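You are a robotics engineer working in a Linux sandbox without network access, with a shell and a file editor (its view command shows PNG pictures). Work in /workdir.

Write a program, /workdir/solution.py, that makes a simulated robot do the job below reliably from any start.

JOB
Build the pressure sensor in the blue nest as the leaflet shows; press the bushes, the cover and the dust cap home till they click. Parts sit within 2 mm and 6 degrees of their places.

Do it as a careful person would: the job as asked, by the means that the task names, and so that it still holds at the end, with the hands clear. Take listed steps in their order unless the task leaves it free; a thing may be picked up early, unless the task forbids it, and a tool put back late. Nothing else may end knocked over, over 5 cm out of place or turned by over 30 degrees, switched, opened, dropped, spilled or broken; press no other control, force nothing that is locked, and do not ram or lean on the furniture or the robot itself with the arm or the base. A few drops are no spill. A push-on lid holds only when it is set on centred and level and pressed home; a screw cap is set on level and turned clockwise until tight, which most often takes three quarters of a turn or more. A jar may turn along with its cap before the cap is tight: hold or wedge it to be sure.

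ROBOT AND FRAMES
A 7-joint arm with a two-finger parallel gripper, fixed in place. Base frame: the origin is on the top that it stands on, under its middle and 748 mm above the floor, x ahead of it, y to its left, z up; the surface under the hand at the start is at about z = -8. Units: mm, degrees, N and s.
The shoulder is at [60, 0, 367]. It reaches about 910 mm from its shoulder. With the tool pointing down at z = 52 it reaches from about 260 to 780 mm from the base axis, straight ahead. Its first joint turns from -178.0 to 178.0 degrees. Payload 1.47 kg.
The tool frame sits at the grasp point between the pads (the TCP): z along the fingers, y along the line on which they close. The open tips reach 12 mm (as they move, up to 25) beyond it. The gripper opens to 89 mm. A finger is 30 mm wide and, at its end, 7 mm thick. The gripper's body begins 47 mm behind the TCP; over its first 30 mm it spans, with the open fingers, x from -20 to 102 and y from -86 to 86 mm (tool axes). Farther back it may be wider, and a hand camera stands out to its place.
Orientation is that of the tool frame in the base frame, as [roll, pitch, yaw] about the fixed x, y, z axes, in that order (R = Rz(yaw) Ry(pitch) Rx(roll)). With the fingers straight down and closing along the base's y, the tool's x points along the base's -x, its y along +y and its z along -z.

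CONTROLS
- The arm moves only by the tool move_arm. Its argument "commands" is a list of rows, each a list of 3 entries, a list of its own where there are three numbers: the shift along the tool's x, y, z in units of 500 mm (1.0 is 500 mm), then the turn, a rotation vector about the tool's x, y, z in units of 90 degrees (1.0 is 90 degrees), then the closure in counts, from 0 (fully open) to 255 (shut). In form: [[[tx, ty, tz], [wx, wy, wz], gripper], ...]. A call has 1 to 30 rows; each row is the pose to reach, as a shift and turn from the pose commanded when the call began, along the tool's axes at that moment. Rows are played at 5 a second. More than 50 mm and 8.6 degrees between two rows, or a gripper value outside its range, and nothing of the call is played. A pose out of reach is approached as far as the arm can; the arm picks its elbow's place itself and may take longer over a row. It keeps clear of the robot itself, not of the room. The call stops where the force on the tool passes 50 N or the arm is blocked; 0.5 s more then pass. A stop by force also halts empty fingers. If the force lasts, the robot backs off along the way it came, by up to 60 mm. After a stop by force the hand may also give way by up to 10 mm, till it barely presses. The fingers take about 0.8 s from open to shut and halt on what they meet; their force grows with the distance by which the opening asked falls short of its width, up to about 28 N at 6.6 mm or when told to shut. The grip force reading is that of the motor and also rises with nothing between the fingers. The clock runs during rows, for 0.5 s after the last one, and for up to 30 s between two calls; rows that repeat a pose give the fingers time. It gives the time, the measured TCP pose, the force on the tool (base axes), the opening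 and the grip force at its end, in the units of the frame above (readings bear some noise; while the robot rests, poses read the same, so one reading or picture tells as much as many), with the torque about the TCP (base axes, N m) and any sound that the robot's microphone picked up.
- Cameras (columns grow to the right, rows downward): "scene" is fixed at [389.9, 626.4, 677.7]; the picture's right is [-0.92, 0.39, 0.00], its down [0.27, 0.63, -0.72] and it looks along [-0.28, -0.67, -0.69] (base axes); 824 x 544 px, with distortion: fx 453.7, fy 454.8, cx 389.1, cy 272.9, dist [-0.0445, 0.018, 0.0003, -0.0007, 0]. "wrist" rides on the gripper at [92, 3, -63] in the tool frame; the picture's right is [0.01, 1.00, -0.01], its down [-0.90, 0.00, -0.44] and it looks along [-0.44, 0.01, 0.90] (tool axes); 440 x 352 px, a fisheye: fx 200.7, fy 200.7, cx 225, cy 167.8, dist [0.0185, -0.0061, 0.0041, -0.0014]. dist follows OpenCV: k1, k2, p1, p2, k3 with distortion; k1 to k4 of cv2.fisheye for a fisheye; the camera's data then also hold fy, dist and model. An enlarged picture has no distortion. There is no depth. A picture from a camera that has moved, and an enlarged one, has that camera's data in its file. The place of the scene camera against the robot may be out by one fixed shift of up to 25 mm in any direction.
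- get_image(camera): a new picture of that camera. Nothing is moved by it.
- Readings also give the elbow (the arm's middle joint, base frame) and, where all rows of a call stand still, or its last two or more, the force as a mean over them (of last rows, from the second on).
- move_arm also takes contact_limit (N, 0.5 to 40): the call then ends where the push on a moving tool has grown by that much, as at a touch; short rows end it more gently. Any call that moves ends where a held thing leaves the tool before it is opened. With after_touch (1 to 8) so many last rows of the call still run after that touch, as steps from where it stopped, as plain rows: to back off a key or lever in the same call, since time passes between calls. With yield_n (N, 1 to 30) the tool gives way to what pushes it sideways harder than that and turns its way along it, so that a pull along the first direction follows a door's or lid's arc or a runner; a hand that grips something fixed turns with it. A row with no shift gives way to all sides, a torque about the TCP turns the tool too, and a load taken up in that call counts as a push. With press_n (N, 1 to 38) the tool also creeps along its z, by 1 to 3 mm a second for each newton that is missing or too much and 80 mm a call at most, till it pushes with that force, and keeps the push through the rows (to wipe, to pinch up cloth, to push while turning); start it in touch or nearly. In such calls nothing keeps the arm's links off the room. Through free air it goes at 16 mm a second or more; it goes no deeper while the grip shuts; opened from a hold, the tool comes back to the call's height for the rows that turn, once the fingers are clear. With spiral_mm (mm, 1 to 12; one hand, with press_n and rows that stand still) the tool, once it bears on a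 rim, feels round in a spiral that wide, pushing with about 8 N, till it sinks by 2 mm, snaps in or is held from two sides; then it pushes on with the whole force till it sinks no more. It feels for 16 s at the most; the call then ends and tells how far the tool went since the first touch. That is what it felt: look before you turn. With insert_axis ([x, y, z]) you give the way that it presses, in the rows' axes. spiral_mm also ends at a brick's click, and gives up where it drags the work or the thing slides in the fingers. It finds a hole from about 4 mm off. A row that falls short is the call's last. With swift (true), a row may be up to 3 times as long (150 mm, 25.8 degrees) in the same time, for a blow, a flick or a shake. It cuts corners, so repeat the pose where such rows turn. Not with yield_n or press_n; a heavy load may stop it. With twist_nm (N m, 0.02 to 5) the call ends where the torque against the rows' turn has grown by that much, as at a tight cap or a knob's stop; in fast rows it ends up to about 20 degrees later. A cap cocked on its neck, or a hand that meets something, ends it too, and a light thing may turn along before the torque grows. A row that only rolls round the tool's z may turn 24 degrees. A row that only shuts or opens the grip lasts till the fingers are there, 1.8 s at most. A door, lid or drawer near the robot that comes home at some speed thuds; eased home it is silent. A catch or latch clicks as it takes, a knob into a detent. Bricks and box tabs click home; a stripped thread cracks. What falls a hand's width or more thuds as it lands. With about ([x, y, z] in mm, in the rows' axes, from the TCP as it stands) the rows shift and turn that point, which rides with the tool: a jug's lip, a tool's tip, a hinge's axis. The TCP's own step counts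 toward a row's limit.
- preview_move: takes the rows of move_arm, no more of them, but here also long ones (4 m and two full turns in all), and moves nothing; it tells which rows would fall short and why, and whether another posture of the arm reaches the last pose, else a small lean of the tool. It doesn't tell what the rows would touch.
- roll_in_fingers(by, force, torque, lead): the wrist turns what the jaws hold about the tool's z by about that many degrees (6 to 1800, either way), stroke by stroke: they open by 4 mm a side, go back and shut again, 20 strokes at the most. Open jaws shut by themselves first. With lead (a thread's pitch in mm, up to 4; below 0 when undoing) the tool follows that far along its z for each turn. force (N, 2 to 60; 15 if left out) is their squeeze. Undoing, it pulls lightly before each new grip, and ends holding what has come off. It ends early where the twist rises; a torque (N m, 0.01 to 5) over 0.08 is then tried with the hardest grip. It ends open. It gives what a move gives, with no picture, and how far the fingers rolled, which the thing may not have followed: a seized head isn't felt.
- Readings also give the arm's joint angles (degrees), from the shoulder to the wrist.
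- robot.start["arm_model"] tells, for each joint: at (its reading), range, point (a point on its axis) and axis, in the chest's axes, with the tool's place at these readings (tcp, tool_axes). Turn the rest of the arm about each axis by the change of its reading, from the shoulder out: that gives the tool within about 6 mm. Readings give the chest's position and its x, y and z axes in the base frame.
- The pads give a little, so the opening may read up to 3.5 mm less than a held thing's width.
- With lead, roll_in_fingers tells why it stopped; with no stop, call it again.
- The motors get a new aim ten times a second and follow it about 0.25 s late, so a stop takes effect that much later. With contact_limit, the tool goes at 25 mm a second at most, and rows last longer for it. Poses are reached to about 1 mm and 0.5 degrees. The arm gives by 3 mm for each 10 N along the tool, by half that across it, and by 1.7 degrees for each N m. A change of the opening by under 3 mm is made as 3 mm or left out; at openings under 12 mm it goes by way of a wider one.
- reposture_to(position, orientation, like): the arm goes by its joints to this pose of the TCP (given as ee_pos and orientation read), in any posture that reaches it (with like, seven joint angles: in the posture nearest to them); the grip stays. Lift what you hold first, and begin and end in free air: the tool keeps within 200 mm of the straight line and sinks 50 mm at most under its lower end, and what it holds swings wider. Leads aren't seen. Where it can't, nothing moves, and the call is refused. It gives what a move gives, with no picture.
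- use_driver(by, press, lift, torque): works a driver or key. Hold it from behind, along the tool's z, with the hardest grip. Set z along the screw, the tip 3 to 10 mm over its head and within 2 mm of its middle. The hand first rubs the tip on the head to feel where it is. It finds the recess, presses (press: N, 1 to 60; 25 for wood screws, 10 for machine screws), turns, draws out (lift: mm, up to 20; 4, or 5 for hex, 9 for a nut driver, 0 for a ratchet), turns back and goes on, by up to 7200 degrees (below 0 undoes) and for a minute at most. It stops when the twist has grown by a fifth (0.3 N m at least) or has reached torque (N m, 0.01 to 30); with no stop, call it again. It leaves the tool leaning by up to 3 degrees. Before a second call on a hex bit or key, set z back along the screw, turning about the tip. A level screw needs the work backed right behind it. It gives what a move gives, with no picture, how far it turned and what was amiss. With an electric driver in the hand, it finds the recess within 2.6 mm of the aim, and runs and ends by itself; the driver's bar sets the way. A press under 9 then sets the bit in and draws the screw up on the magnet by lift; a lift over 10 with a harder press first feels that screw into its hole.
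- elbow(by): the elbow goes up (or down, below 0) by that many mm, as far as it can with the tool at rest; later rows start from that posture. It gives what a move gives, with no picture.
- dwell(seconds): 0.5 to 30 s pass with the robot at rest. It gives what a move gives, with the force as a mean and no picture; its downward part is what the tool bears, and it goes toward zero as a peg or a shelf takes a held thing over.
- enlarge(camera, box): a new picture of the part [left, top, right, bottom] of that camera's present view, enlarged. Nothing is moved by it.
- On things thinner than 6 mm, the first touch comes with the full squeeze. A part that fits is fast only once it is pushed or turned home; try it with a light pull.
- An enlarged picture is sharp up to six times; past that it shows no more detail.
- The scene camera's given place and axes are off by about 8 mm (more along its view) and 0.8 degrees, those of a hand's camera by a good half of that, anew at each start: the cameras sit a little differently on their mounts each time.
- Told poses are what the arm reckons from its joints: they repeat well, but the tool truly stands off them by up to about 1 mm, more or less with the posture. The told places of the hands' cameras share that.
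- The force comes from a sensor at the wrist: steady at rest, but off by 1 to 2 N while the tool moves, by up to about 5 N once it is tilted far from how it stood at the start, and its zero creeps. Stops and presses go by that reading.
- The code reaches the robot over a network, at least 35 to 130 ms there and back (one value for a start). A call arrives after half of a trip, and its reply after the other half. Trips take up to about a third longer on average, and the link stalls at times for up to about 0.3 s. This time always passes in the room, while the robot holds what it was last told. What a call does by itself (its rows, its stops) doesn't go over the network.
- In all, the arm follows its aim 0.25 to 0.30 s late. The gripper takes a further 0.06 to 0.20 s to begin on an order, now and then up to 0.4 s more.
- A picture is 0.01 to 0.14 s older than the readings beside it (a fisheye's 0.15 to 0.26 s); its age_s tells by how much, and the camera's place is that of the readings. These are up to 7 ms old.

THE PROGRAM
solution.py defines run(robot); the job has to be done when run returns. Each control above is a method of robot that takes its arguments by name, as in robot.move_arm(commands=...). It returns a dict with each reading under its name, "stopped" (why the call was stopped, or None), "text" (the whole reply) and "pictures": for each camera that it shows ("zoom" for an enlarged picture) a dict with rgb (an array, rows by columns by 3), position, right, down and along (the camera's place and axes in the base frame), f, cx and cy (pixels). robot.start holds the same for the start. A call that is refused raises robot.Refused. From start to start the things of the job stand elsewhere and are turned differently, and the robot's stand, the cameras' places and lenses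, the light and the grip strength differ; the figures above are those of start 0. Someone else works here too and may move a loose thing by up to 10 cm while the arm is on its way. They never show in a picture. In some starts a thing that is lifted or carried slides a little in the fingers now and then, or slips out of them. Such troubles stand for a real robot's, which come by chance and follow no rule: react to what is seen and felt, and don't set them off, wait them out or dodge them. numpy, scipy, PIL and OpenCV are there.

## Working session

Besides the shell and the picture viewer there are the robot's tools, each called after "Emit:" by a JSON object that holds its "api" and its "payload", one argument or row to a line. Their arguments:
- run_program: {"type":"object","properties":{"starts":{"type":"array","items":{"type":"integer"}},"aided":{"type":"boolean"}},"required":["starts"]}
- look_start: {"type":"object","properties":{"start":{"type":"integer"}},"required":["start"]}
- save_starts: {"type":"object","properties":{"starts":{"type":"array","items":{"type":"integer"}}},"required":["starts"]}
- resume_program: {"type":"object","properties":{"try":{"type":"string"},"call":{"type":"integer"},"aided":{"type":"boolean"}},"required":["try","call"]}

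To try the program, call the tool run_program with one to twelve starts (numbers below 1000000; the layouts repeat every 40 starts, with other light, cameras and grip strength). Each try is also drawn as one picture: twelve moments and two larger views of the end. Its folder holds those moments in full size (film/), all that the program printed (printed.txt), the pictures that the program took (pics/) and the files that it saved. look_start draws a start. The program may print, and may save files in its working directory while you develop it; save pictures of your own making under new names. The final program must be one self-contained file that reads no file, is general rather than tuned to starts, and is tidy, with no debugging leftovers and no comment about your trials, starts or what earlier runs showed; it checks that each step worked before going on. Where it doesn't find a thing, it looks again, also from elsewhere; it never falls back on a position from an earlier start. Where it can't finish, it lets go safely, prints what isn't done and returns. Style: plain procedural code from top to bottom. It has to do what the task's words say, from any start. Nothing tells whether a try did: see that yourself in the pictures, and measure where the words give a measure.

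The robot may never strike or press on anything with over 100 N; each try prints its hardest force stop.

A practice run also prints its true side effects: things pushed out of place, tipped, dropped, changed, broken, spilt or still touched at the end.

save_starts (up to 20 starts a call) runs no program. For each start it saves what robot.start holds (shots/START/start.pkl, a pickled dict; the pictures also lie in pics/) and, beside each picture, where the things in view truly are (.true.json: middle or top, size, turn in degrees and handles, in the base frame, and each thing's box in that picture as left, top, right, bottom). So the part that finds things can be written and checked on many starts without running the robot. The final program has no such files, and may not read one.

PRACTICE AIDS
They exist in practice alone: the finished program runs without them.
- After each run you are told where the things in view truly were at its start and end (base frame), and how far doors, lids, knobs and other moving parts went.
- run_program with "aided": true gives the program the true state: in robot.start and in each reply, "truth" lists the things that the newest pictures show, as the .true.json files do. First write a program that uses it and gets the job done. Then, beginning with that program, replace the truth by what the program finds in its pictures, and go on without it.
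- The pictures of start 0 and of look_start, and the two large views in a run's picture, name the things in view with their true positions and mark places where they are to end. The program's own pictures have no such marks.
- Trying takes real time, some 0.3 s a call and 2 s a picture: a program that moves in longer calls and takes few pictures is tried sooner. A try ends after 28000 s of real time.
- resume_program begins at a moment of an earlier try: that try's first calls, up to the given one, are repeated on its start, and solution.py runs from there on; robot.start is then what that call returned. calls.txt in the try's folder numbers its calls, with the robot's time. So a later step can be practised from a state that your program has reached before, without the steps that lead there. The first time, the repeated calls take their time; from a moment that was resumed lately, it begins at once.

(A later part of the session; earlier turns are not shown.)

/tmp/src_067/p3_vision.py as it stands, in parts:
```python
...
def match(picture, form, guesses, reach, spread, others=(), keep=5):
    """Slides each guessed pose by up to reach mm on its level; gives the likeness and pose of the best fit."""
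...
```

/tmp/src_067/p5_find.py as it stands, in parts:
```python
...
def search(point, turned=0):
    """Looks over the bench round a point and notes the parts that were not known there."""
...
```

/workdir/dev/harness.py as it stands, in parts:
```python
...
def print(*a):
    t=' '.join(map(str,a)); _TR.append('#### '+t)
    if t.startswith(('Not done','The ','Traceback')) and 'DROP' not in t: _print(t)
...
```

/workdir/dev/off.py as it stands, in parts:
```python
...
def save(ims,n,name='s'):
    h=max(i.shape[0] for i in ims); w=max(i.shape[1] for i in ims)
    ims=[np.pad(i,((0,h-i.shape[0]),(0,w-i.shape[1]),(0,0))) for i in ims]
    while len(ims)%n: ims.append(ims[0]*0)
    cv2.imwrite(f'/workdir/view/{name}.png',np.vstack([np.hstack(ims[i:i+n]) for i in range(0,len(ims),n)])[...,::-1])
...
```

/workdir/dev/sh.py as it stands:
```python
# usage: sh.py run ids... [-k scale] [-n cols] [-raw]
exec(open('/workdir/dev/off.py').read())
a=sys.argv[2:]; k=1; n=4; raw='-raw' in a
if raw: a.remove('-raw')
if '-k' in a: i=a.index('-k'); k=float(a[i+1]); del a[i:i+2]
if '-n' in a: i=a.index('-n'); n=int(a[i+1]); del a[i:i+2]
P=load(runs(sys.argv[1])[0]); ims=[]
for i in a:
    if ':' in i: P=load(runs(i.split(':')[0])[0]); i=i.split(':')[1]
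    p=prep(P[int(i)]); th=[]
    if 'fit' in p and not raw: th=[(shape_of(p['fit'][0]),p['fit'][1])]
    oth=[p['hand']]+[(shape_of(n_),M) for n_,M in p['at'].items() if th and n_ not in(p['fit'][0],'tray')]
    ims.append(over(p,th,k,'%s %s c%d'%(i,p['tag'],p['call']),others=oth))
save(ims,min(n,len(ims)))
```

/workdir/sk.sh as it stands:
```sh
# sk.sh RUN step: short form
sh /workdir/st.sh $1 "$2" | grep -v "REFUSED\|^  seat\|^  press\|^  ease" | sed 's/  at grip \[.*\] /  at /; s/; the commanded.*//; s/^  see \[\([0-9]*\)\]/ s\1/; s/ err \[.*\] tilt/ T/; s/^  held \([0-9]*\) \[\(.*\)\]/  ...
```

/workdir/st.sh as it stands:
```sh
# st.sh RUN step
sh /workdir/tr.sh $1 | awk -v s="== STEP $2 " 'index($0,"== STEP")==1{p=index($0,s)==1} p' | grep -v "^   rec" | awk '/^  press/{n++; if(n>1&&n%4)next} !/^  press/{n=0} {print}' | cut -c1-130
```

```bash
cd /workdir && sed -n 72,142p runs/070_start362/trace.txt | cut -c1-210
```

```text
57 1877.7 mov [291.0, 264.8, 103.9] [179.9, 0.6, 43.5] F[0.8, 0.9, 0.8] w17.9 g1.4 j[45, 8, 4, 153, -2, 20, 7]   
####   held 10 [-0.16 -0.02  0.14  0.05 -0.15 -0.02] 0.77
####   seat 11 [-0.18  0.23 -0.  ] 0.07 0.75
60 1879.9 mov [291.1, 264.4, 101.6] [179.9, 0.6, 43.5] F[0.6, 1.1, 0.9] w17.9 g1.2 j[45, 8, 4, 153, -2, 19, 7] {'contact_limit': 4}  
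61 1881.0 mov [291.0, 264.7, 100.9] [179.9, 0.6, 43.5] F[0.7, 0.8, 1.0] w17.9 g1.4 j[45, 9, 4, 153, -2, 19, 7] {'contact_limit': 3}  
####   down (0, 0) [ -0.37  -0.51 -25.04] [-0.  -0.3 -0.2] [0.7, 0.8, 1.0]
62 1882.4 mov [291.1, 264.7, 101.0] [179.9, 0.6, 43.5] F[0.8, 0.8, 1.0] w17.9 g1.0 j[45, 9, 4, 153, -2, 19, 7]   
63 1883.8 mov [291.1, 264.7, 101.0] [179.9, 0.6, 43.5] F[0.8, 0.9, 0.9] w17.9 g1.2 j[45, 9, 4, 153, -2, 19, 7]   
64 1885.3 mov [291.1, 264.7, 101.0] [179.9, 0.6, 43.5] F[0.9, 0.8, 0.9] w30.8 g0.0 j[45, 9, 4, 153, -2, 19, 7]   
65 1886.7 mov [291.4, 264.6, 110.8] [179.9, 0.6, 43.5] F[0.6, 0.8, 0.6] w30.8 g0.1 j[45, 7, 4, 153, -1, 21, 6]   
66 1888.3 mov [291.1, 264.0, 153.1] [179.9, 0.4, 43.4] F[0.7, 1.0, 0.6] w30.8 g0.1 j[44, -2, 4, 153, 0, 30, 5]   
67 1889.6 rep [290.5, 253.2, 173.4] [180.0, 15.0, 48.8] F[0.8, 1.0, 0.7] w30.8 g0.1 j[44, 2, 4, 141, 0, 52, -1]   
68 1890.5 mov [290.2, 253.3, 173.2] [180.0, 15.0, 48.8] F[0.6, 1.0, 0.8] w30.8 g0.0 j[44, 2, 4, 140, 0, 52, 0]   
####    rec 12 seal [(0, 0.27, -20), (16, 0.37, 17), (30, 0.51, 53), (67, 0.56, 57)]
####   see [12] 0.63 lean 0.0 err [  8.9  -0.3 -13.5] tilt 95
70 1902.2 rep [305.4, 216.0, 163.0] [-180.0, -5.1, 99.0] F[0.7, 0.9, 0.6] w30.8 g0.1 j[42, -10, -2, 160, 9, 28, -67]   
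71 1903.0 mov [305.5, 216.2, 163.0] [-180.0, -5.1, 99.0] F[0.7, 1.0, 0.6] w30.8 g0.0 j[42, -10, -2, 160, 9, 28, -67]   
####    rec 13 seal [(0, 0.15, -53), (15, 0.21, -33), (35, 0.33, 8), (59, 0.36, 16)]
####   see [13] 0.52 lean 19.5 err [  8.7  -0.2 -13.7] tilt 95
####   seat 14 [-0.2  -0.19 -0.03] 0.16 0.86
#### seal misfit [ 0.8 -0.1 19.5] t 1903.0
74 1915.0 mov [305.4, 216.2, 163.0] [-180.0, -5.1, 99.0] F[0.8, 1.0, 0.5] w16.8 g0.1 j[42, -10, -2, 160, 9, 28, -67]   
75 1916.4 rep [290.9, 265.2, 118.8] [-180.0, 0.1, 88.3] F[0.5, 1.1, 0.5] w16.8 g0.0 j[44, 5, 4, 153, -1, 22, -38]   
76 1918.3 mov [291.0, 264.7, 102.3] [-179.9, 0.1, 88.3] F[0.8, 1.2, 0.8] w16.8 g0.3 j[44, 8, 4, 153, -2, 19, -38] {'contact_limit': 4}  
####   seat 15 [-0.81 -0.03  0.35] -0.02 0.7
78 1919.9 mov [291.0, 264.0, 101.7] [-179.9, 0.1, 88.3] F[0.3, 0.9, 2.0] w16.8 g0.3 j[44, 8, 4, 153, -2, 18, -38]   
79 1921.0 mov [290.6, 263.8, 101.1] [-179.9, 0.1, 88.3] F[0.3, 1.0, 0.8] w17.2 g0.5 j[44, 8, 4, 154, -2, 18, -38] {'contact_limit': 3} stopped in row 3: the force on the tool changed by as much as was asked; th
80 1922.3 mov [290.5, 263.8, 100.1] [-179.9, 0.1, 88.3] F[0.5, 0.9, 1.0] w16.8 g0.2 j[44, 9, 4, 154, -2, 18, -38]   
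####   press 20.93 [-0.  -0.1] [0.5, 0.9, 1.0] False 16.8
81 1923.5 mov [290.2, 263.5, 99.2] [-179.9, 0.1, 88.3] F[0.4, 0.6, 0.4] w16.8 g0.5 j[44, 9, 4, 154, -2, 18, -38]   
####   press 20.03 [-0.3 -0.4] [0.4, 0.6, 0.4] False 16.8
82 1924.8 mov [290.4, 263.8, 98.2] [-180.0, 0.1, 88.3] F[0.6, 1.1, 0.5] w16.8 g0.0 j[44, 9, 4, 154, -2, 18, -38]   
####   press 19.03 [-0.  -0.2] [0.6, 1.1, 0.5] False 16.8
83 1926.0 mov [290.3, 263.7, 97.0] [-179.9, 0.1, 88.3] F[0.3, 0.8, 0.9] w16.8 g0.1 j[44, 9, 4, 154, -2, 17, -38]   
####   press 17.83 [-0.1 -0.3] [0.3, 0.8, 0.9] False 16.8
84 1927.2 mov [290.4, 263.7, 96.0] [-180.0, 0.1, 88.3] F[0.8, 0.9, 1.0] w16.8 g0.1 j[44, 9, 4, 154, -2, 17, -38]   
####   press 16.83 [-0.1 -0.2] [0.8, 0.9, 1.0] False 16.8
85 1928.5 mov [290.3, 263.6, 94.7] [-179.9, 0.1, 88.3] F[0.4, 1.1, 1.4] w17.2 g0.3 j[44, 10, 4, 154, -2, 17, -38]   
####   press 15.53 [-0.2 -0.3] [0.4, 1.1, 1.4] False 17.2
86 1929.7 mov [290.4, 263.6, 94.1] [-179.9, 0.1, 88.3] F[0.2, 0.8, 1.7] w17.2 g1.1 j[44, 10, 4, 154, -2, 17, -38]   
####   press 14.93 [-0.2 -0.2] [0.2, 0.8, 1.7] False 17.2
87 1931.0 mov [290.2, 263.6, 93.1] [-179.9, 0.1, 88.3] F[0.3, 0.8, 2.5] w17.2 g1.1 j[44, 10, 4, 153, -2, 17, -38]   
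####   press 13.93 [-0.2 -0.4] [0.3, 0.8, 2.5] False 17.2
88 1932.3 mov [290.4, 263.1, 92.0] [-179.9, 0.0, 88.3] F[-0.5, 1.8, 3.5] w17.6 g0.8 j[44, 10, 4, 154, -2, 16, -38]   
####   press 12.83 [-0.7 -0.2] [-0.5, 1.8, 3.5] False 17.6
89 1933.5 mov [289.8, 263.2, 90.9] [-179.9, 0.1, 88.3] F[-0.5, 0.7, 4.3] w17.6 g2.4 j[44, 10, 4, 154, -2, 16, -38]   
####   press 11.73 [-0.6 -0.8] [-0.5, 0.7, 4.3] False 17.6
90 1934.7 mov [290.0, 263.2, 90.6] [-179.9, 0.1, 88.3] F[-0.3, 0.4, 5.3] w17.9 g2.0 j[44, 11, 4, 154, -2, 16, -38]   
####   press 11.43 [-0.6 -0.6] [-0.3, 0.4, 5.3] False 17.9
91 1936.0 mov [290.0, 263.2, 90.4] [-179.9, 0.0, 88.3] F[-0.9, 1.6, 5.7] w17.9 g2.4 j[44, 11, 4, 154, -2, 16, -38]   
####   press 11.23 [-0.6 -0.6] [-0.9, 1.6, 5.7] False 17.9
92 1937.2 mov [289.9, 263.4, 88.8] [-179.9, 0.0, 88.3] F[-1.1, 1.6, 6.2] w17.9 g2.6 j[44, 11, 4, 154, -2, 16, -38]   
####   press 9.63 [-0.4 -0.7] [-1.1, 1.6, 6.2] False 17.9
93 1938.5 mov [289.9, 263.1, 88.2] [-179.9, 0.0, 88.3] F[-1.1, 1.2, 6.8] w18.5 g3.5 j[44, 11, 4, 154, -3, 16, -38]   
####   press 9.03 [-0.7 -0.7] [-1.1, 1.2, 6.8] False 18.5
94 1939.7 mov [289.8, 263.1, 87.9] [-179.9, -0.1, 88.4] F[-1.5, 1.3, 8.2] w18.5 g3.4 j[44, 11, 4, 154, -2, 15, -38]   
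####   press 8.73 [-0.7 -0.8] [-1.5, 1.3, 8.2] False 18.5
95 1941.0 mov [298.2, 280.2, 100.7] [178.5, -1.5, 89.2] F[-2.0, 0.6, 10.0] w20.8 g9.3 j[45, 10, 4, 152, -3, 16, -37]  stopped in row 3: the force on the tool passed its limit at 517 N (the readings are from aft
####    ! 95 [298.2, 280.2, 100.7] stopped in row 3: the force on the tool passed its limit at 517 N (the readings are from after the stop); the commanded pose is now the measured one None
####   press 21.53 [16.6  7.1] [-2.0, 0.6, 10.0] False 20.8
96 1943.0 mov [297.7, 278.9, 102.0] [178.7, -1.8, 89.0] F[-2.2, 0.1, 10.6] w20.4 g8.8 j[44, 10, 5, 152, -2, 16, -38]   
97 1944.8 mov [296.6, 277.5, 103.5] [178.8, -1.6, 89.0] F[-0.5, 0.4, 4.1] w17.2 g0.7 j[44, 9, 5, 152, -2, 16, -38]  stopped in row 3: the held thing left the tool; the commanded pose is now the measured one 
####    ! 97 [296.6, 277.5, 103.5] stopped in row 3: the held thing left the tool; the commanded pose is now the measured one None
####   ease 24.33 [13.9  5.6] [-0.5, 0.4, 4.1] 17.2
98 1946.0 mov [297.4, 277.9, 103.1] [178.8, -1.6, 89.1] F[0.1, 0.6, 1.1] w22.0 g0.4 j[44, 9, 5, 152, -2, 16, -38]   
99 1947.6 mov [297.7, 277.9, 115.2] [178.8, -1.6, 89.1] F[0.7, 0.3, 1.0] w22.0 g0.1 j[44, 7, 5, 152, -2, 19, -38]   
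100 1948.7 mov [291.2, 264.1, 121.5] [179.9, -0.2, 88.6] F[0.6, 1.2, 0.5] w22.0 g0.0 j[43, 4, 5, 154, -1, 22, -39]   
101 1950.3 rep [290.6, 252.7, 173.1] [179.9, 15.0, 49.0] F[0.8, 1.0, 0.4] w22.0 g0.1 j[44, 2, 4, 141, -1, 52, -1]   
102 1951.1 mov [290.7, 252.7, 173.4] [179.9, 14.9, 48.9] F[0.6, 1.3, 0.6] w22.0 g0.1 j[44, 2, 4, 141, -1, 52, -1]   
####    rec 16 seal [(0, 0.35, 7), (16, 0.31, -5), (34, 0.22, -28), (65, 0.38, 22)]
####   see [16] 0.6 lean 0.0 err [ 10.9  11.7 -93.5] tilt 163
```

```bash
cd /workdir && sed -n 84,100p runs/071_start362/trace.txt | cut -c1-210; sed -n 668,684p runs/071_start362/trace.txt | cut -c1-210; sh sk.sh 071_start362 seal | cut -c1-220; cat runs/05[0-9]*/trace.txt runs/062*/trace.txt | grep "LOST" | awk '{print $3}' | sort | uniq -c
```

```text
####   see [16] 0.94 lean 0.0 
#### seal misfit [169.1 -48.6   0. ] t 2101.9
62 2105.8 rep [454.0, 221.5, 78.4] [179.9, -0.1, 90.0] F[0.1, 0.9, 0.6] w36.0 g0.0 j[29, 25, 0, 132, 0, 23, -60]   
63 2106.7 mov [454.0, 221.4, 78.4] [179.9, 0.0, 90.0] F[0.6, 1.0, 0.5] w36.0 g0.0 j[29, 25, 0, 132, 0, 23, -60]   
####   see [17] 0.97 lean 0.0 
65 2108.7 mov [455.2, 221.5, 77.3] [179.9, 0.0, 89.9] F[0.7, 0.8, 0.4] w36.0 g0.1 j[29, 25, 0, 132, 0, 23, -60]   
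66 2111.9 mov [454.8, 221.3, 30.9] [179.9, -0.1, 90.0] F[0.4, 1.1, 0.4] w36.0 g0.1 j[29, 33, 0, 130, -1, 16, -60] {'contact_limit': 4}  
67 2113.8 mov [455.0, 221.3, 26.6] [179.8, 0.0, 89.9] F[-0.3, 0.5, 2.9] w36.0 g0.1 j[29, 34, 0, 130, -1, 16, -60] {'contact_limit': 3}  
####   at grip [-0.3, 0.5, 2.9] 1.08 slant 0
####   overlap 1.07
68 2115.0 mov [455.3, 221.0, 27.2] [179.7, -0.1, 90.0] F[0.7, 0.9, 0.4] w28.9 g0.1 j[29, 34, 0, 130, -1, 16, -60]  stopped in row 1: the force on the tool passed its limit at 50 N (the readings are from after t
####    ! 68 [455.3, 221.0, 27.2] stopped in row 1: the force on the tool passed its limit at 50 N (the readings are from after the stop); the commanded pose is now the measured one None
69 2116.0 mov [455.8, 221.3, 27.5] [179.7, -0.1, 90.0] F[1.7, 0.7, 1.7] w17.9 g1.6 j[29, 34, 0, 130, -1, 16, -60]   
####   grip 24.8 17.9 [-0.1  1.1 -2. ]
70 2117.5 mov [455.7, 221.4, 38.4] [179.8, -0.1, 90.0] F[0.9, 0.9, 0.0] w17.2 g0.0 j[28, 32, 1, 131, -1, 17, -60]   
71 2119.2 mov [454.8, 222.4, 77.1] [179.8, -0.1, 90.0] F[0.6, 0.9, 0.3] w17.2 g0.2 j[28, 25, 1, 132, -1, 22, -60]   
72 2120.6 mov [454.9, 222.3, 77.0] [179.8, -0.1, 90.0] F[0.6, 0.9, 0.3] w17.2 g0.0 j[28, 25, 1, 132, -1, 22, -60]   
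####    rec 122 seal [(0, 1.0, 127)]
####   see [122] 1.0 lean 0.0 
539 3022.7 rep [346.1, 227.2, 129.1] [-180.0, 15.1, 70.1] F[0.1, 0.9, 0.0] w60.5 g0.0 j[44, 12, -3, 138, -10, 44, -21]   
540 3023.5 mov [345.9, 227.4, 129.2] [179.9, 14.9, 70.0] F[0.1, 0.7, 0.2] w60.5 g0.0 j[44, 11, -3, 139, -10, 44, -20]   
####   see [123] 1.0 lean 0.4 
#### seal misfit [ 58.2 -44.8   0.4] t 3023.5
####   drag [35.4141949  -7.04432135  0.        ]
542 3041.3 mov [346.0, 227.4, 129.2] [179.9, 14.9, 70.0] F[0.0, 0.6, 0.2] w0.0 g22.9 j[44, 11, -3, 139, -10, 44, -20]   
543 3044.9 rep [347.0, 237.5, 89.7] [179.8, -20.1, -0.1] F[0.0, 0.4, 0.0] w0.0 g22.8 j[42, 14, -6, 149, -86, 11, 121]   
544 3047.9 mov [347.8, 237.9, 49.9] [179.8, -20.1, -0.1] F[-0.3, 0.3, 0.1] w0.0 g22.5 j[41, 23, -5, 143, -103, 11, 139] {'contact_limit': 4}  
545 3051.9 mov [347.6, 237.9, 34.6] [179.8, -20.1, -0.1] F[-1.8, -1.3, 7.3] w0.0 g22.1 j[40, 26, -3, 141, -109, 12, 145] {'contact_limit': 3} stopped in row 17: the force on the tool changed by as much as was a
546 3052.9 mov [347.5, 237.8, 34.5] [179.8, -20.1, -0.1] F[-0.8, -0.2, 3.6] w0.0 g21.9 j[40, 26, -3, 141, -109, 12, 145]   
547 3055.4 mov [362.8, 234.9, 34.8] [179.8, -19.4, 0.3] F[0.2, 0.4, 0.3] w0.0 g22.5 j[38, 27, -4, 140, -107, 10, 141] {'contact_limit': 15} stopped in row 10: the force on the tool passed its limit at 91 N (the
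####    ! 547 [362.8, 234.9, 34.8] stopped in row 10: the force on the tool passed its limit at 91 N (the readings are from after the stop); the commanded pose is now the measured one None
548 3058.1 mov [362.9, 234.9, 87.2] [179.8, -19.4, 0.3] F[0.0, 0.5, -0.1] w0.0 g23.1 j[39, 15, -6, 148, -84, 9, 116]   
549 3061.3 rep [358.9, 242.8, 331.6] [179.9, 0.3, 40.2] F[0.2, 0.8, 0.4] w0.0 g22.8 j[40, -16, 0, 133, 0, 64, -1]   
550 3062.1 mov [359.1, 242.8, 331.5] [179.9, 0.3, 40.1] F[0.2, 0.5, 0.3] w0.0 g22.3 j[40, -16, 0, 133, 0, 64, -1]   
== STEP seal call 1; s0 0.47 lean 0.0 T 148; s1 1.0 lean 0.0 T 148; s3 0.96 lean 31.6 T 148; s4 0.99 lean 32.0 T 148
M [145. -50.6 32. ] t 1991.8; s5 1.0 lean 31.5 T 148; at 0.62 slant 22; overlap 0.51; grip 24.8 17.9;LOST seal 17.9 [416. 228. 48.]; s6 0.06 lean 31.5 ; s7 0.14 lean 31.5 ; s9 0.97 lean 0.0 ; s10 0.79 lean 0.1 ; s11 0.96
M [170.5 -48.4 0. ] t 2061.3; s12 0.92 lean 0.0 ; at 1.1 slant 0; overlap 1.11; grip 24.8 17.9; s14 0.99 lean 0.0 ; s15 0.77 lean 0.0 ; s16 0.94 lean 0.0 
M [169.1 -48.6 0. ] t 2101.9; s17 0.97 lean 0.0 ; at 1.08 slant 0; overlap 1.07; ! 68 [455.3, 221.0, 27.2] stopped in row 1: the force on the tool passed its limit at 50 N (the readings are from after the sto; grip 24.8 
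M [168.1 -48.5 0. ] t 2127.3; s19 0.91 lean 0.0 ; at 0.72 slant 0; overlap 0.94; grip 24.8 16.4; h20 [-1.61 0.06 0.1 0.06 -0.64 0.2 ] 0.93; h21 [-0.16 0.05 0.21 0.07 -0.13 0.13] 0.87; down (0, 0) [ 0.22 -0.12 -24.78] [-0
M [ 8.8 14.1 35.7] t 2169.7; s25 1.0 lean 48.9 ; s27 1.0 lean 35.2 
M [ 8.9 14.2 35.2] t 2200.7; s29 1.0 lean 61.8 ; s31 1.0 lean 35.5 
M [ 8.1 14.1 35.5] t 2230.5; s32 0.44 lean 35.5 ; s34 1.0 lean 35.0 
M [ 8.1 14.1 35.1] t 2257.1; s35 0.5 lean 35.0 ; s37 1.0 lean 35.0 
M [ 8.9 14. 35. ] t 2288.1; s39 0.99 lean 36.3 ; at 0.01 slant 31; overlap 0.59; ! 154 [304.4, 268.4, 85.5] stopped in row 2: the held thing left the tool; ! 155 [304.0, 268.4, 85.7] stopped in row 1: the held thing left
M [22.8 -0.3 5.8] t 2365.4; s46 1.0 lean 5.6 ; at 0.8 slant 6; overlap 0.98; grip 24.8 17.9;LOST seal 16.8 [296. 286. 101.]; s47 1.0 lean 5.9 
M [22.7 0.2 5.9] t 2389.9; s48 1.0 lean 5.8 ; at 5.19 slant 6; overlap -2.35; s50 1.0 lean 5.7 
M [22.9 0. 5.7] t 2408.7; s51 0.91 lean 6.3 ; at 3.89 slant 6; overlap -1.12; s53 1.0 lean 5.7 
M [22.9 0.3 5.7] t 2428.7; s54 1.0 lean 5.8 ; at 4.98 slant 6; overlap -2.11; s56 1.0 lean 5.8 
M [22.8 0.2 5.8] t 2445.1; s57 0.92 lean 5.9 ; at 3.84 slant 6; overlap -1.05; s59 1.0 lean 5.4 
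M [22.9 0.5 5.4] t 2465.1; s60 1.0 lean 5.8 ; at 5.09 slant 6; overlap -2.27; s62 1.0 lean 5.7 
M [22.9 0.1 5.7] t 2482.3; s63 0.92 lean 6.0 ; at 3.7 slant 6; overlap -1.03; s65 1.0 lean 5.7 
M [23.2 0.2 5.7] t 2502.4; s66 1.0 lean 5.8 ; at 4.63 slant 6; overlap -1.77; s68 0.99 lean 5.1 
M [23.1 0.4 5.1] t 2519.6; s69 0.92 lean 6.2 ; at 4.32 slant 6; overlap -1.5; s71 1.0 lean 5.8 
M [22.9 0.1 5.8] t 2539.3; s72 1.0 lean 5.6 ; at 3.94 slant 17; overlap -0.68; s74 1.0 lean 5.7 
M [23.1 0. 5.7] t 2563.0; s75 0.98 lean 5.6 ; at 2.47 slant 21; overlap 0.34; grip 24.8 17.9;LOST seal 17.6 [294. 301. 96.]; s76 0.49 lean 5.6 ; s77 0.25 lean 5.6 ; s81 0.89 lean 0.0 ; s82 1.0 lean 5.6 
M [23. 0.1 5.6] t 2627.9; s83 0.99 lean 5.8 ; at 2.79 slant 20; overlap 0.21; grip 24.8 17.6;LOST seal 16.8 [294. 274. 96.]; s84 1.0 lean 13.9 
M [18.1 3.1 13.9] t 2660.3; s85 0.93 lean 14.0 ; at 1.07 slant 14; overlap 0.7; grip 24.8 17.9; h86 [-0.42 0.01 0.18 -0.77 1.98 -2.53] 0.91; h87 [ 0.45 0.84 2.5 -0.02 -22.01 -0.05] 0.51; h89 [-0.2 0.14 0.11 0.02 0.28 -0.
M [106.7 -56.7 0. ] t 2728.8; s94 0.99 lean 0.0 ; at 0.95 slant 0; overlap 1.04; grip 24.8 17.9; h95 [-0.58 0.17 0.36 0.16 0.13 0.07] 0.91; h96 [ 2.13 -0.37 1.12 0.24 -27.5 0.2 ] 0.66; h98 [-1.13 0.6 0.83 0.26 1.01 0.64]
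M [107.3 -56.6 0. ] t 2791.4; s103 1.0 lean 0.0 ; at 0.91 slant 0; overlap 0.79; grip 24.8 17.9;LOST seal 17.6 [292. 372. 44.]; s104 1.0 lean 0.0 
M [107.1 -56.6 0. ] t 2818.2; s105 1.0 lean 0.0 ; at 0.88 slant 0; overlap 0.84; grip 24.8 17.9; h106 [-0.45 -0.13 0.23 -0.27 0.1 -1.1 ] 0.89;LOST seal 16.4 [291. 264. 79.]; s107 0.91 lean 47.4 
M [15.3 4.1 48.1] t 2854.9; drag None; s109 1.0 lean 61.2 
M [ 2.2 24.4 63.1] t 2885.3; s111 0.99 lean 62.8 ; at 0.24 slant 23; overlap 0.78; grip 24.8 24.1; h112 [-0.82 0.23 -0.08 0.05 0.34 0.05] 0.96; s115 1.0 lean 0.0 ; s116 1.0 lean 0.0 
M [108.2 -56.5 0. ] t 2953.2; s117 0.99 lean 0.0 ; at 0.85 slant 0; overlap 0.69; grip 24.8 17.9; h118 [-0.17 0.35 -0.17 -0.32 -1.15 -1.09] 0.68; ! 526 [290.8, 264.4, 104.1] stopped in row 2: the held thing left the tool
M [ 58.2 -44.8 0.4] t 3023.5; drag [35.4141949 -7.04432135 0. ]; ! 547 [362.8, 234.9, 34.8] stopped in row 10: the force on the tool passed its limit at 91 N (the readings are from after the s; s125 0.77 lean 0.0 ; s126 
M [ 57.7 -44.3 0.7] t 3074.9; drag [35.4141949 -7.04432135 0. ]; s128 0.78 lean 0.1 ;Not done seal;
     10 block
      6 board
     17 bush
      4 cap
      6 cover
     12 gasket
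      6 housing
      5 ring
      4 seal
```

```bash
cd /workdir && python3 dev/sh.py 070_start362 9 10 12 13 24 26 -n 3
```

```text
(no output)
```

View /workdir/view/s.png

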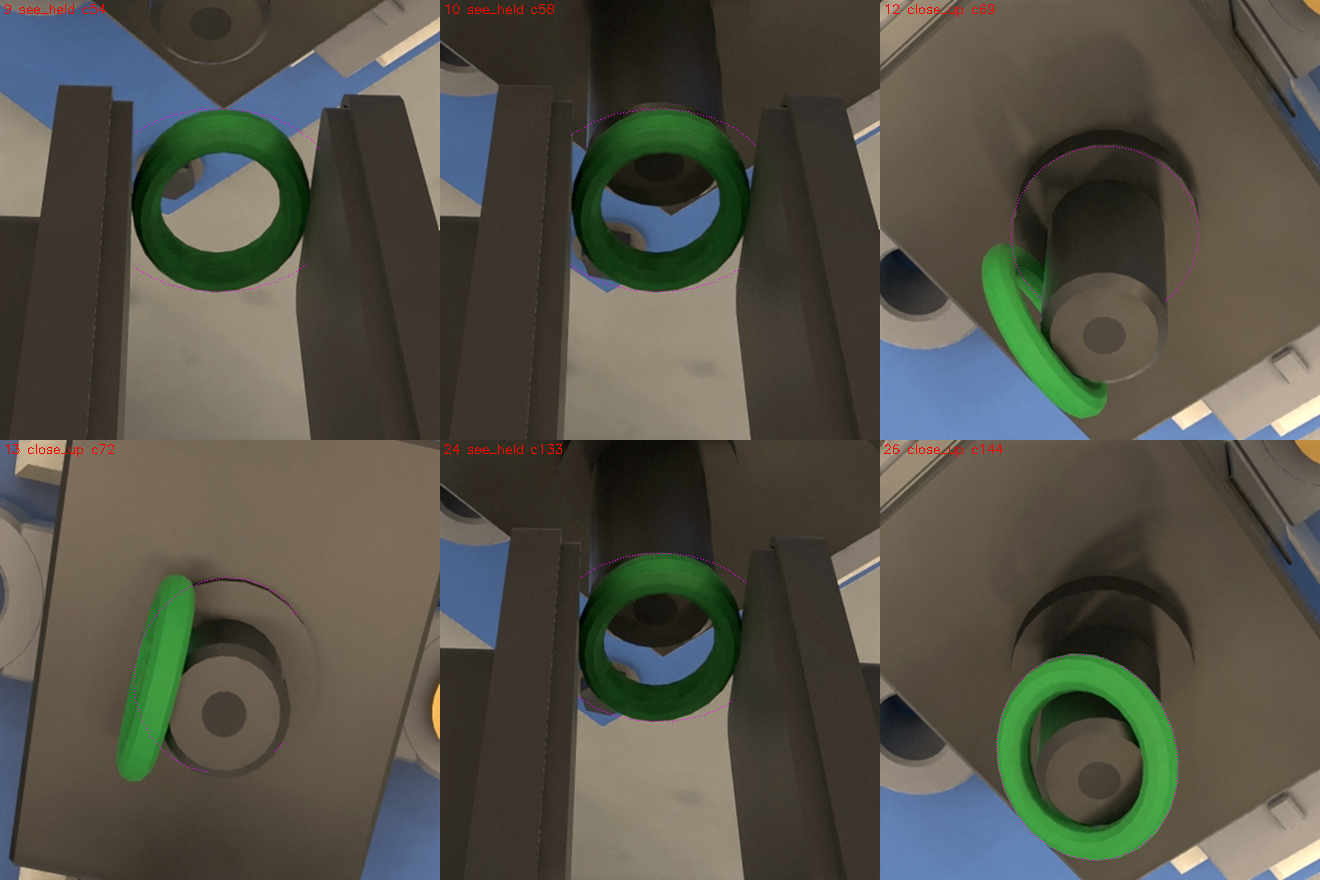

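```bash
cd /workdir && cat > dev/h7.py <<'P'
import glob,re,sys
for f in sorted(glob.glob('runs/0[3-9]*/trace.txt')):
    step=None; out=[]
    L=open(f).read().split('\n')
    for i,l in enumerate(L):
        m=re.match(r'#### == STEP (.*) call',l)
        if m: step=m.group(1)
        if step!=sys.argv[1]: continue
        if ' misfit ' in l: out.append('M'+re.sub(r'\s+',',',l.split('[')[1].split(']')[0].strip()))
        if l.startswith('####   grip'):
            g=re.search(r' g([\d.]+)',L[i-1]); a=l.split(); out.append('G(%s>%s g%s z%s)'%(a[2],a[3],g and g.group(1),l.split(']')[0].split()[-1]))
        if 'LOST' in l: out.append('LOST')
        if 'DROP' in l: out.append('DROP')
    if out: print(f.split('/')[1],' '.join(out)[:420])
P
python3 dev/h7.py seal | awk '{n=gsub(/G\(/,"G("); if(n>1) print; else {c++; if(c<14) print}} END{print c" single"}' | grep -v "^07[01]"
```

```text
032_start100 M357.5,-41.,0. G(24.4>23.9 g28.1 z0.4) M319.5,-56.,0. G(24.4>11.6 g27.8 z-2.3) M320.,-56.2,0. G(24.4>11.6 g27.8 z-1.9) M319.5,-56.2,0. G(24.4>11.6 g27.8 z-1.9) M319.8,-56.2,0. G(24.4>11.2 g27.5 z-2.3) M319.4,-56.2,0. G(24.4>11.2 g27.6 z-2.4) M319.7,-56.1,0. G(24.4>11.2 g28.0 z-2.9) M318.6,-56.2,0. G(24.4>11.2 g28.4 z-2.) M318.4,-56.2,0. G(24.4>11.2 g28.3 z-2.2) M318.8,-56.1,0. G(24.4>11.2 g28.0 z-2.9) M317.6,-56.2,0.
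032_start105 M325.5,-38.2,0. G(23.2>22.4 g28.2 z0.1) M0.1,20.5,0.1 M0.2,-0.4,0.8
032_start106 M296.6,-42.1,0. G(25.2>24.8 g27.9 z-0.3) M331.3,-58.,0. G(25.2>11.2 gNone z-2.6) M331.3,-57.9,0. G(25.2>11.2 g27.2 z-2.5) M331.5,-58.,0. G(25.2>11.5 g28.0 z-2.) M331.7,-58.,0. G(25.2>11.5 g27.6 z-1.7) M331.5,-58.,0. G(25.2>11.5 g28.1 z-2.2) M330.5,-58.,0. G(25.2>11.5 g27.7 z-1.7) M330.6,-58.,0. G(25.2>11.5 g27.7 z-1.9) M330.6,-58.,0. G(25.2>11.2 gNone z-2.6) M330.6,-58.,0. G(25.2>11.2 g27.7 z-2.) M330.8,-57.9,0. G(25
032_start112 M358.7,-39.6,0. G(24.0>23.3 g27.8 z-0.2) M233.4,-54.5,0. G(24.0>0.0 gNone z-2.5) M231.2,-54.5,0. G(24.0>10.8 g28.1 z-2.1) M231.6,-54.5,0. G(24.0>10.8 g27.8 z-2.4) M232.2,-54.5,0. G(24.0>10.8 g27.6 z-2.4) M232.,-54.5,0. G(24.0>10.8 g27.8 z-2.7) M229.4,-54.5,0. G(24.0>10.8 g28.0 z-2.1) M230.3,-54.5,0. G(24.0>11.3 g27.8 z-1.9) M229.8,-54.4,0. G(24.0>10.8 g28.5 z-2.1) M230.8,-54.5,0. G(24.0>10.8 g27.8 z-2.4) M229.8,-54.5
032_start99 M315.6,-40.7,0. G(24.3>23.6 g28.3 z-0.) M0.4,21.1,0.5 M0.9,-1.1,0.5
036_start100 M357.4,-40.9,0. G(24.4>23.9 g27.8 z-0.4) M319.7,-56.2,0. M319.6,-56.2,0. G(24.4>11.6 g27.6 z-1.8) M318.8,-56.2,0. M319.1,-56.2,0. G(24.4>10.8 g27.3 z-2.9) M319.2,-56.2,0. G(24.4>10.8 g27.7 z-2.8) M319.1,-56.2,0. G(24.4>10.8 g28.4 z-2.9) M117.3,-56.2,0. G(24.4>10.8 g27.6 z-2.5) M117.,-56.2,0. G(24.4>10.8 g27.9 z-2.6) M116.6,-56.2,0. G(24.4>0.0 gNone z-3.6) M123.1,-56.2,0. G(24.4>10.8 g27.9 z-3.5) M130.,-56.2,0. G(24.4
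038_start100 M319.4,-56.2,0. G(24.4>11.6 g27.9 z-2.6) LOST M104.4,-56.2,0. G(24.4>11.2 g27.8 z-2.7) LOST M105.3,-56.2,0. G(24.4>11.6 g27.9 z-2.3) M0.9,21.9,2. M0.4,-0.5,1.4
041_start91 M311.3,-41.8,0. G(25.2>24.7 g24.0 z0.) M0.4,22.8,0.7 M0.3,0.4,1.
041_start92 M344.1,-39.2,0. G(23.6>22.8 g27.4 z-0.2) M0.2,21.3,0.2 M0.3,-0.5,0.5
041_start93 M274.2,-37.8,0. G(22.8>22.4 g23.6 z-0.4) M0.2,20.2,0.4 M0.2,-0.7,0.7
041_start94 M313.6,-37.6,0. G(22.7>22.0 g22.0 z0.1) M0.4,20.3,1.2 M0.2,-0.6,1.3
041_start95 M362.6,-37.6,0. G(22.6>21.6 g22.1 z-0.4) M0.4,19.6,0.5 M0.2,-0.2,0.5
041_start96 M362.6,-41.2,0. G(24.8>24.0 g24.5 z0.1) M0.4,21.3,0.3 M0.8,-0.2,0.5
041_start97 M290.4,-38.6,0. G(23.2>22.8 g24.9 z-0.3) M0.3,20.7,0.4 M0.2,-0.7,1.
041_start98 M288.4,-37.5,0. G(22.5>22.4 g22.8 z-0.2) M0.7,19.6,0.8 M0.9,-0.5,0.2
042_start101 M326.9,-43.3,1.1 G(25.5>25.2 g25.3 z-0.8) M0.4,22.3,0.4 M0.5,-0.2,0.2
042_start102 M328.8,-40.1,0. G(24.1>23.1 g23.0 z0.4) M0.7,21.5,3.6 M0.5,-0.1,0.3
042_start103 M312.1,-38.1,0. G(22.9>22.3 g23.2 z-0.5) M0.4,20.7,0.3 M0.3,0.1,0.2
053_start208 M299.9,-42.7,0. G(25.7>25.2 g24.7 z-0.8) DROP LOST M221.3,-58.7,0. G(25.7>16.1 g2.3 z-1.7) M1.,22.8,6. M0.9,-0.3,0.1
053_start216 M362.1,-41.,0. G(24.7>23.7 g24.9 z-0.2) DROP LOST M165.3,-56.3,0. G(24.7>15.2 g2.3 z-2.6) M107.8,-56.5,0. G(24.7>14.7 g2.6 z-2.9) M26.3,-4.5,0.2 G(24.7>14.1 g3.5 z-2.9) M7.1,14.7,84.8 G(24.7>15.2 g17.5 z-0.4) LOST M72.3,-38.7,19.1 M87.4,-31.8,31.2 M89.4,-46.9,32. M87.6,-44.9,42.3 M91.8,-16.1,43.3 M91.7,-16.7,0.2
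055_start212 M63.2,-42.3,0.7 M63.1,-42.2,0.8 M63.4,-42.4,0.7 M64.,-42.2,0. M64.5,-42.2,0. M64.5,-42.2,0. M73.1,-42.1,0. M92.7,-44.1,145.4 M89.5,-47.,39.4 G(23.6>16.0 g1.7 z-2.6) M181.6,-53.9,0. G(23.6>15.5 g2.4 z-1.5) M7.3,14.,68.7 M10.1,16.5,95.8 M6.5,15.9,86.3 G(23.6>17.2 g1.4 z-0.1) M109.7,-53.9,0. G(23.6>15.5 g2.6 z-1.6) M0.1,22.3,1.1 M0.6,-0.2,0.2
057_start216 M134.1,-56.4,0. M133.8,-56.2,0. M133.5,-56.3,0. G(24.7>17.9 g1.7 z-1.6) M16.2,10.5,20.9 G(24.7>16.8 g0.0 z0.3) M22.5,16.2,17.3 M26.,23.,19.3 M26.,20.1,17. M25.6,18.3,16.3 G(24.7>16.8 g0.1 z0.1) M22.5,14.8,17.2 M25.2,17.7,17.4 G(24.7>16.8 g0.0 z-0.2) M20.8,11.7,20.4 M20.5,10.4,15. M23.1,13.9,15.8 G(24.7>16.8 g0.0 z0.) M20.3,11.7,20.2 G(24.7>16.8 g0.1 z0.) M10.6,-4.9,10.7 M21.1,11.1,15.4 M24.4,16.4,17. G(24.7>16.8 g0.1
059_start257 M289.,-38.5,0. G(23.2>22.8 g16.6 z-0.3) M107.7,-53.,0. G(23.2>16.8 g2.6 z-2.) M1.4,20.8,18.3 M0.4,0.,0.5
062_start283 M294.2,-42.4,0. G(25.5>24.8 g24.3 z-0.3) M137.4,-58.3,0. G(25.5>18.8 g1.5 z-2.1) M0.4,21.9,15.2 M0.8,-0.1,0.2
067_start362 M329.6,-41.,0. G(24.8>24.4 g19.4 z0.3) DROP LOST M179.2,-48.4,0. G(24.8>17.9 g2.3 z-1.7) M0.6,20.4,25.1 G(24.8>23.7 g16.7 z-0.) M8.9,13.6,29.8 M8.,14.,29.9 M8.1,13.2,29.5 M8.1,14.,28.2 G(24.8>18.5 g1.6 z-0.2) LOST M24.1,-4.6,0.1 M23.8,-4.6,0.3 M24.,-4.9,0.3 M24.,-4.8,0.3
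067_start372 M345.1,-39.2,0. G(23.6>22.9 g27.4 z-0.1) M108.6,-53.9,0. G(23.6>16.9 g2.1 z-1.7) M9.6,10.4,24.7 M9.5,10.6,25. M9.4,10.5,24.2 M11.2,10.7,99.6 G(23.6>14.3 g10.0 z-0.4) M57.,-47.4,38.2 M66.1,-54.7,16.5 M66.6,-53.9,0. G(23.6>16.4 g1.1 z-2.9) M1.,21.1,6.5 M0.8,-0.1,0.2
067_start378 M288.4,-37.6,0. G(22.6>22.5 g24.5 z0.) DROP LOST M128.1,-47.,29.4 G(22.6>13.5 g0.0 z-0.1) M129.1,-47.8,23.2 G(22.6>15.9 g1.1 z-2.6) M0.4,19.7,3.6 M0.7,-0.3,0.3
067_start384 M291.9,-42.6,0. G(25.6>25.1 g16.8 z-0.3) DROP LOST M105.8,-50.,51.6 G(25.6>19.2 g2.2 z-2.7) LOST M178.2,-58.6,0. G(25.6>18.9 g1.7 z-1.7) LOST M178.1,-58.6,0. G(25.6>19.2 g1.4 z-1.8) M0.8,22.9,4.1 M0.6,-0.3,0.6
67 single
```

```bash
cd /workdir && python3 dev/h7.py ring | awk '{n=gsub(/G\(/,"G("); if(n>1) print; else {c++; if(c<8) print}} END{print c" single"}' | cut -c1-330; grep -n -A12 "STEP seal" runs/067_start362/trace.txt | tail -3 | cut -c1-180;  sed -n 1045,1056p runs/067_start362/trace.txt | cut -c1-180; sed -n 1085,1096p runs/067_start362/trace.txt | cut -c1-180
```

```text
032_start100 M314.2,-18.9,0. G(19.4>19.2 g28.0 z-0.2) M0.4,-0.,0.1
032_start105 M274.5,-17.8,0. G(18.4>18.0 g27.8 z-0.2) M0.2,0.1,0.1
032_start106 M244.6,-19.6,0. G(19.9>19.9 g28.3 z0.2) M0.1,0.1,0.2
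032_start112 M309.,-18.1,0. G(19.0>18.5 g27.9 z0.1) M0.3,0.7,0.3
032_start99 M266.,-18.4,0. G(19.2>19.2 g28.2 z-0.3) M103.2,-33.7,0. G(19.2>19.2 g27.6 z-0.5) M0.3,0.3,0.3
041_start91 M260.1,-19.3,0. G(19.9>19.7 g20.7 z-0.1) M0.4,0.3,0.5
041_start92 M295.6,-18.,0. G(18.7>18.7 g20.3 z-0.6) M0.4,0.3,0.1
041_start93 M232.5,-17.5,0. G(18.0>17.5 g18.6 z-0.2) M0.3,0.3,0.2
042_start103 M265.8,-17.6,0. G(18.1>18.0 g19.0 z-0.7) LOST M174.5,-31.9,0. G(18.1>18.0 g18.8 z0.1) M0.2,0.3,0.4
043_start102 G(19.1>18.5 g18.9 z-0.1) G(19.1>18.5 g19.8 z-0.3) G(19.1>18.5 g20.0 z0.6) M282.7,-24.1,89.6 G(19.1>18.5 g19.4 z0.1) M276.3,-24.5,90.2 G(19.1>10.8 g0.0 z-0.) M275.9,-24.5,90.2 G(19.1>10.8 g0.0 z-0.5) M276.1,-24.5,90.2 G(19.1>10.8 g0.0 z0.2) M276.1,-24.3,90.2 G(19.1>10.8 g0.1 z0.1) M276.2,-24.7,90.2 G(19.1>10.8 g0.1 z
043_start111 G(20.3>20.1 g21.5 z-0.2) M282.4,-25.2,89.9 G(20.3>20.1 g22.1 z-0.3) M250.6,-25.2,90.2 G(20.3>9.2 g5.0 z-2.7) LOST M250.6,-26.1,90.2 G(20.3>20.4 g21.8 z0.2) M250.1,-25.4,90.2 G(20.3>19.7 g20.4 z-0.3) M252.4,-19.6,90.9 G(20.3>19.7 g22.3 z0.) M274.,-25.9,89.9 G(20.3>19.7 g21.7 z-0.2) M275.,-25.8,89.9 G(20.3>20.4 g22.2 
044_start142 G(19.1>18.4 g19.7 z0.5) G(19.1>18.8 g20.7 z-0.) G(19.1>18.8 g27.2 z-0.2) M292.4,-33.5,0. G(19.1>18.4 g20.2 z0.5) M0.1,0.2,0.4
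044_start151 G(20.3>19.9 g28.2 z-1.4) M272.3,-25.,90.1 G(20.3>19.9 g27.9 z-0.3) M277.1,-35.7,0. G(20.3>20.3 g27.4 z-0.4) M0.7,0.3,0.6
053_start208 M248.5,-19.7,0. G(20.3>19.9 g21.1 z-0.1) DROP LOST M35.3,-3.6,8.9 G(20.3>20.4 g27.9 z-0.3) M102.3,-35.6,0. G(20.3>19.6 g27.5 z-0.) M0.5,0.3,0.2
053_start210 M234.9,-19.,0. G(19.8>19.1 g20.4 z-0.) DROP LOST M163.2,-34.8,0. G(19.8>19.1 g19.9 z-0.) M0.3,0.1,0.2
053_start216 M315.4,-19.1,0. G(19.5>18.9 g20.4 z0.1) DROP LOST M77.6,-22.2,0. G(19.5>19.2 g28.2 z-0.) M0.4,0.4,0.2
059_start242 M281.2,-19.2,0. G(19.6>19.2 g16.5 z-0.4) LOST M163.2,-26.5,0. G(19.6>19.6 g19.2 z-0.8) M0.7,0.1,0.2
059_start260 M314.,-18.9,0. G(19.4>19.2 g27.8 z-0.) LOST M168.1,-26.1,0. G(19.4>18.8 g21.8 z-0.2) M0.3,-0.1,0.2
063_start334 M266.3,-17.6,0. G(17.9>17.6 g19.0 z-0.) LOST M266.1,-17.6,0. G(17.9>17.2 g27.5 z-0.3) M0.2,0.,0.1 M1.1,-1.,0.2
063_start350 M293.,-18.3,0. G(19.0>18.7 g16.7 z-0.2) LOST M241.9,-25.6,0. G(19.0>18.4 g18.3 z-0.3) M0.2,0.3,0.4 M0.2,0.6,0.3
067_start362 M280.7,-19.,0. G(19.6>18.9 g21.9 z-0.6) DROP LOST M251.9,-26.5,0. G(19.6>19.6 g21.2 z0.4) M0.7,0.1,0.2 M0.5,-0.2,0.1
067_start370 M234.4,-19.,0. G(19.8>19.2 g22.2 z0.1) DROP LOST M133.1,-24.4,90.1 G(19.8>19.7 g22.2 z0.2) M157.1,-34.7,0. G(19.8>19.2 g22.3 z-0.3) M0.3,0.,0.2 M0.3,-0.1,0.2
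067_start372 M297.1,-18.2,0. G(18.7>18.7 g28.0 z0.2) DROP LOST M55.9,-2.6,88.7 M53.6,-11.4,90.2 M66.3,-21.2,0. G(18.7>17.9 g28.1 z0.4) M0.6,-0.1,0.3 M0.3,-0.,0.3
067_start375 M326.5,-17.4,0. G(17.8>17.2 g19.0 z0.1) LOST M171.5,-31.7,0. G(17.8>17.6 g28.0 z0.1) M0.4,0.1,0.5 M0.2,0.1,0.9
067_start382 M281.3,-18.7,0. G(19.1>18.5 g21.8 z-0.1) DROP LOST M113.5,-23.7,90.5 G(19.1>18.5 g21.9 z-0.5) M135.9,-33.8,0. G(19.1>18.5 g22.4 z0.2) M0.5,-0.3,0.3 M0.6,-0.3,0.2
067_start384 M240.4,-19.6,0. G(20.3>20.1 g16.7 z0.4) DROP LOST M106.4,-35.8,0. G(20.3>19.5 g16.5 z-0.) M0.5,-0.1,1.2 M0.2,-0.2,0.2
75 single
1255-####   see [212] 0.79 lean 0.0 err [ 0.2 -0.1  0.6] tilt 0
1256-937 2051.4 mov [386.0, 165.4, 76.8] [179.9, 0.3, -14.6] F[0.6, 1.2, 0.2] w32.0 g0.0 j[27, 15, 0, 150, 0, 15, 41]   
1257-938 2054.7 mov [385.9, 165.1, 29.6] [179.9, 0.3, -14.6] F[0.8, 0.8, 0.3] w32.0 g0.1 j[27, 26, 0, 148, 1, 7, 41] {'contact_limit': 4}  
768 1668.6 mov [615.7, 209.7, 85.4] [179.9, -0.1, 14.8] F[0.3, 0.7, 0.5] w36.0 g0.0 j[22, 43, -1, 97, 1, 40, 5]   
769 1671.8 mov [615.4, 209.6, 38.5] [179.9, -0.1, 14.8] F[0.3, 0.8, 0.9] w36.0 g0.1 j[22, 49, -1, 96, 1, 35, 5] {'contact_limit': 4}  
770 1673.7 mov [615.6, 209.6, 32.7] [179.9, 0.0, 14.8] F[0.4, 0.7, 0.8] w36.0 g0.1 j[22, 50, -1, 95, 1, 35, 5] {'contact_limit': 3}  
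####   at grip [0.4, 0.7, 0.8] -0.41 slant 0
####   overlap 0.46
771 1675.1 mov [615.6, 209.6, 32.8] [179.9, -0.1, 14.8] F[0.4, 0.7, 0.7] w24.4 g19.7 j[22, 50, -1, 95, 1, 35, 5]   
772 1676.0 mov [615.6, 209.6, 32.8] [179.9, -0.1, 14.8] F[0.4, 0.6, 0.7] w24.4 g19.4 j[22, 50, -1, 95, 1, 35, 5]   
####   grip 24.8 24.4 [0.1 0.2 0.3]
773 1677.4 mov [615.7, 209.6, 43.7] [179.9, 0.0, 14.8] F[0.1, 0.8, 0.5] w24.4 g19.1 j[22, 48, -1, 96, 1, 36, 5]   
774 1679.1 mov [615.5, 209.5, 85.3] [179.9, 0.0, 14.8] F[0.3, 0.6, 0.7] w24.4 g18.9 j[22, 43, -1, 97, 1, 40, 5]   
775 1681.6 rep [399.4, 288.0, 126.1] [179.8, -0.1, 43.5] F[0.4, 0.7, 0.7] w24.1 g18.8 j[41, 16, 0, 134, 0, 29, -3]   
776 1684.2 mov [316.7, 270.2, 126.4] [179.8, -0.1, 43.5] F[0.5, 0.8, 0.8] w29.2 g0.0 j[44, 6, 2, 149, -1, 24, 4]   thud
798 1740.0 mov [469.5, 243.8, 77.2] [179.8, 0.0, 30.2] F[0.8, 1.2, 0.5] w35.6 g0.1 j[30, 28, 0, 127, -1, 25, 1]   
799 1743.2 mov [468.6, 243.8, 30.2] [179.8, 0.0, 30.2] F[0.8, 0.9, 0.7] w35.6 g0.0 j[30, 36, 0, 125, -1, 19, 2] {'contact_limit': 4}  
800 1745.1 mov [469.6, 244.2, 26.8] [179.9, 0.0, 30.2] F[-0.1, 1.1, 3.3] w35.6 g0.2 j[30, 36, 0, 125, -1, 19, 1] {'contact_limit': 3}  
####   at grip [-0.1, 1.1, 3.3] 1.1 slant 0
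####   overlap 0.71
801 1747.1 mov [470.2, 243.1, 27.4] [180.0, -0.1, 30.2] F[0.9, 0.4, 6.1] w17.9 g1.9 j[30, 36, 0, 125, -1, 19, 1]   
802 1747.9 mov [470.2, 243.1, 27.4] [180.0, -0.1, 30.2] F[1.1, 0.5, 5.4] w17.9 g2.3 j[30, 36, 0, 125, -1, 19, 1]   
####   grip 24.8 17.9 [ 0.8  1.2 -1.7]
803 1749.3 mov [468.9, 243.6, 36.6] [180.0, 0.0, 30.2] F[0.6, 0.7, 0.4] w17.6 g1.5 j[30, 35, 1, 125, -1, 20, 1]   
804 1751.0 mov [469.0, 243.9, 77.3] [180.0, 0.0, 30.2] F[0.8, 1.0, 0.5] w17.6 g1.0 j[30, 28, 1, 127, -1, 25, 1]   
805 1752.4 mov [469.1, 243.9, 77.4] [180.0, 0.0, 30.2] F[0.8, 1.0, 0.7] w17.6 g1.4 j[30, 28, 1, 127, -1, 25, 1]   
806 1753.9 rep [291.1, 265.3, 128.2] [-179.8, -0.3, 43.7] F[0.5, 1.0, 0.7] w17.6 g1.7 j[45, 3, 4, 154, 0, 23, 5]   
```

```bash
cd /workdir && grep "####" runs/062_start283/trace.txt | sed -n '/STEP seal/,/STEP cap/p' | grep "see\|held" | cut -c1-100
```

```text
####   see [128] 1.0 lean 0.0 
####   see [129] 1.0 lean 0.0 
####   held 130 [-13.21  -1.     7.25   0.24   6.13   0.77] 0.41
####   held 131 [-14.18  -0.81   8.47   0.1    4.55  -0.01] 0.43
####   held 133 [-1.23 -0.06 -0.02  0.05 -0.17 -0.06] 0.29
####   see [135] 1.0 lean 0.0 
####   see [136] 1.0 lean 0.0 
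####   see [137] 1.0 lean 0.0 
####   held 138 [-0.57  0.19 -0.01 -0.46 -0.73 -2.07] 0.96
####   held 139 [ 0.   -0.    0.04 -0.32 -0.06 -1.58] 0.96
####   see [141] 1.0 lean 15.2 
####   see [144] 0.97 lean 0.0 
```

```bash
cd /workdir && cat dev/sh.py; grep -n "see \[" runs/070_start362/trace.txt | head -3; python3 dev/sh.py 070_start362 0 1 2 8 -n 4; cp view/s.png view/s1.png; python3 dev/sh.py 062_start283 128 129 130 138 -n 4; python3 -c "
from PIL import Image
a=Image.open('view/s1.png');b=Image.open('view/s.png');c=Image.new('RGB',(a.width,a.height+b.height));c.paste(a,(0,0));c.paste(b,(0,a.height));c.save('view/s2.png')"
```

```text
# usage: sh.py run ids... [-k scale] [-n cols] [-raw]
exec(open('/workdir/dev/off.py').read())
a=sys.argv[2:]; k=1; n=4; raw='-raw' in a
if raw: a.remove('-raw')
if '-k' in a: i=a.index('-k'); k=float(a[i+1]); del a[i:i+2]
if '-n' in a: i=a.index('-n'); n=int(a[i+1]); del a[i:i+2]
P=load(runs(sys.argv[1])[0]); ims=[]
for i in a:
    if ':' in i: P=load(runs(i.split(':')[0])[0]); i=i.split(':')[1]
    p=prep(P[int(i)]); th=[]
    if 'fit' in p and not raw: th=[(shape_of(p['fit'][0]),p['fit'][1])]
    oth=[p['hand']]+[(shape_of(n_),M) for n_,M in p['at'].items() if th and n_ not in(p['fit'][0],'tray')]
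    ims.append(over(p,th,k,'%s %s c%d'%(i,p['tag'],p['call']),others=oth))
save(ims,min(n,len(ims)))
6:####   see [0] 0.57 lean 0.0 err [184.6 -20.    8.7] tilt 148
10:####   see [1] 1.0 lean 0.0 err [184.6 -20.    8.7] tilt 148
15:####   see [3] 0.96 lean 31.6 err [-1.3  0.1 -0.5] tilt 148
```

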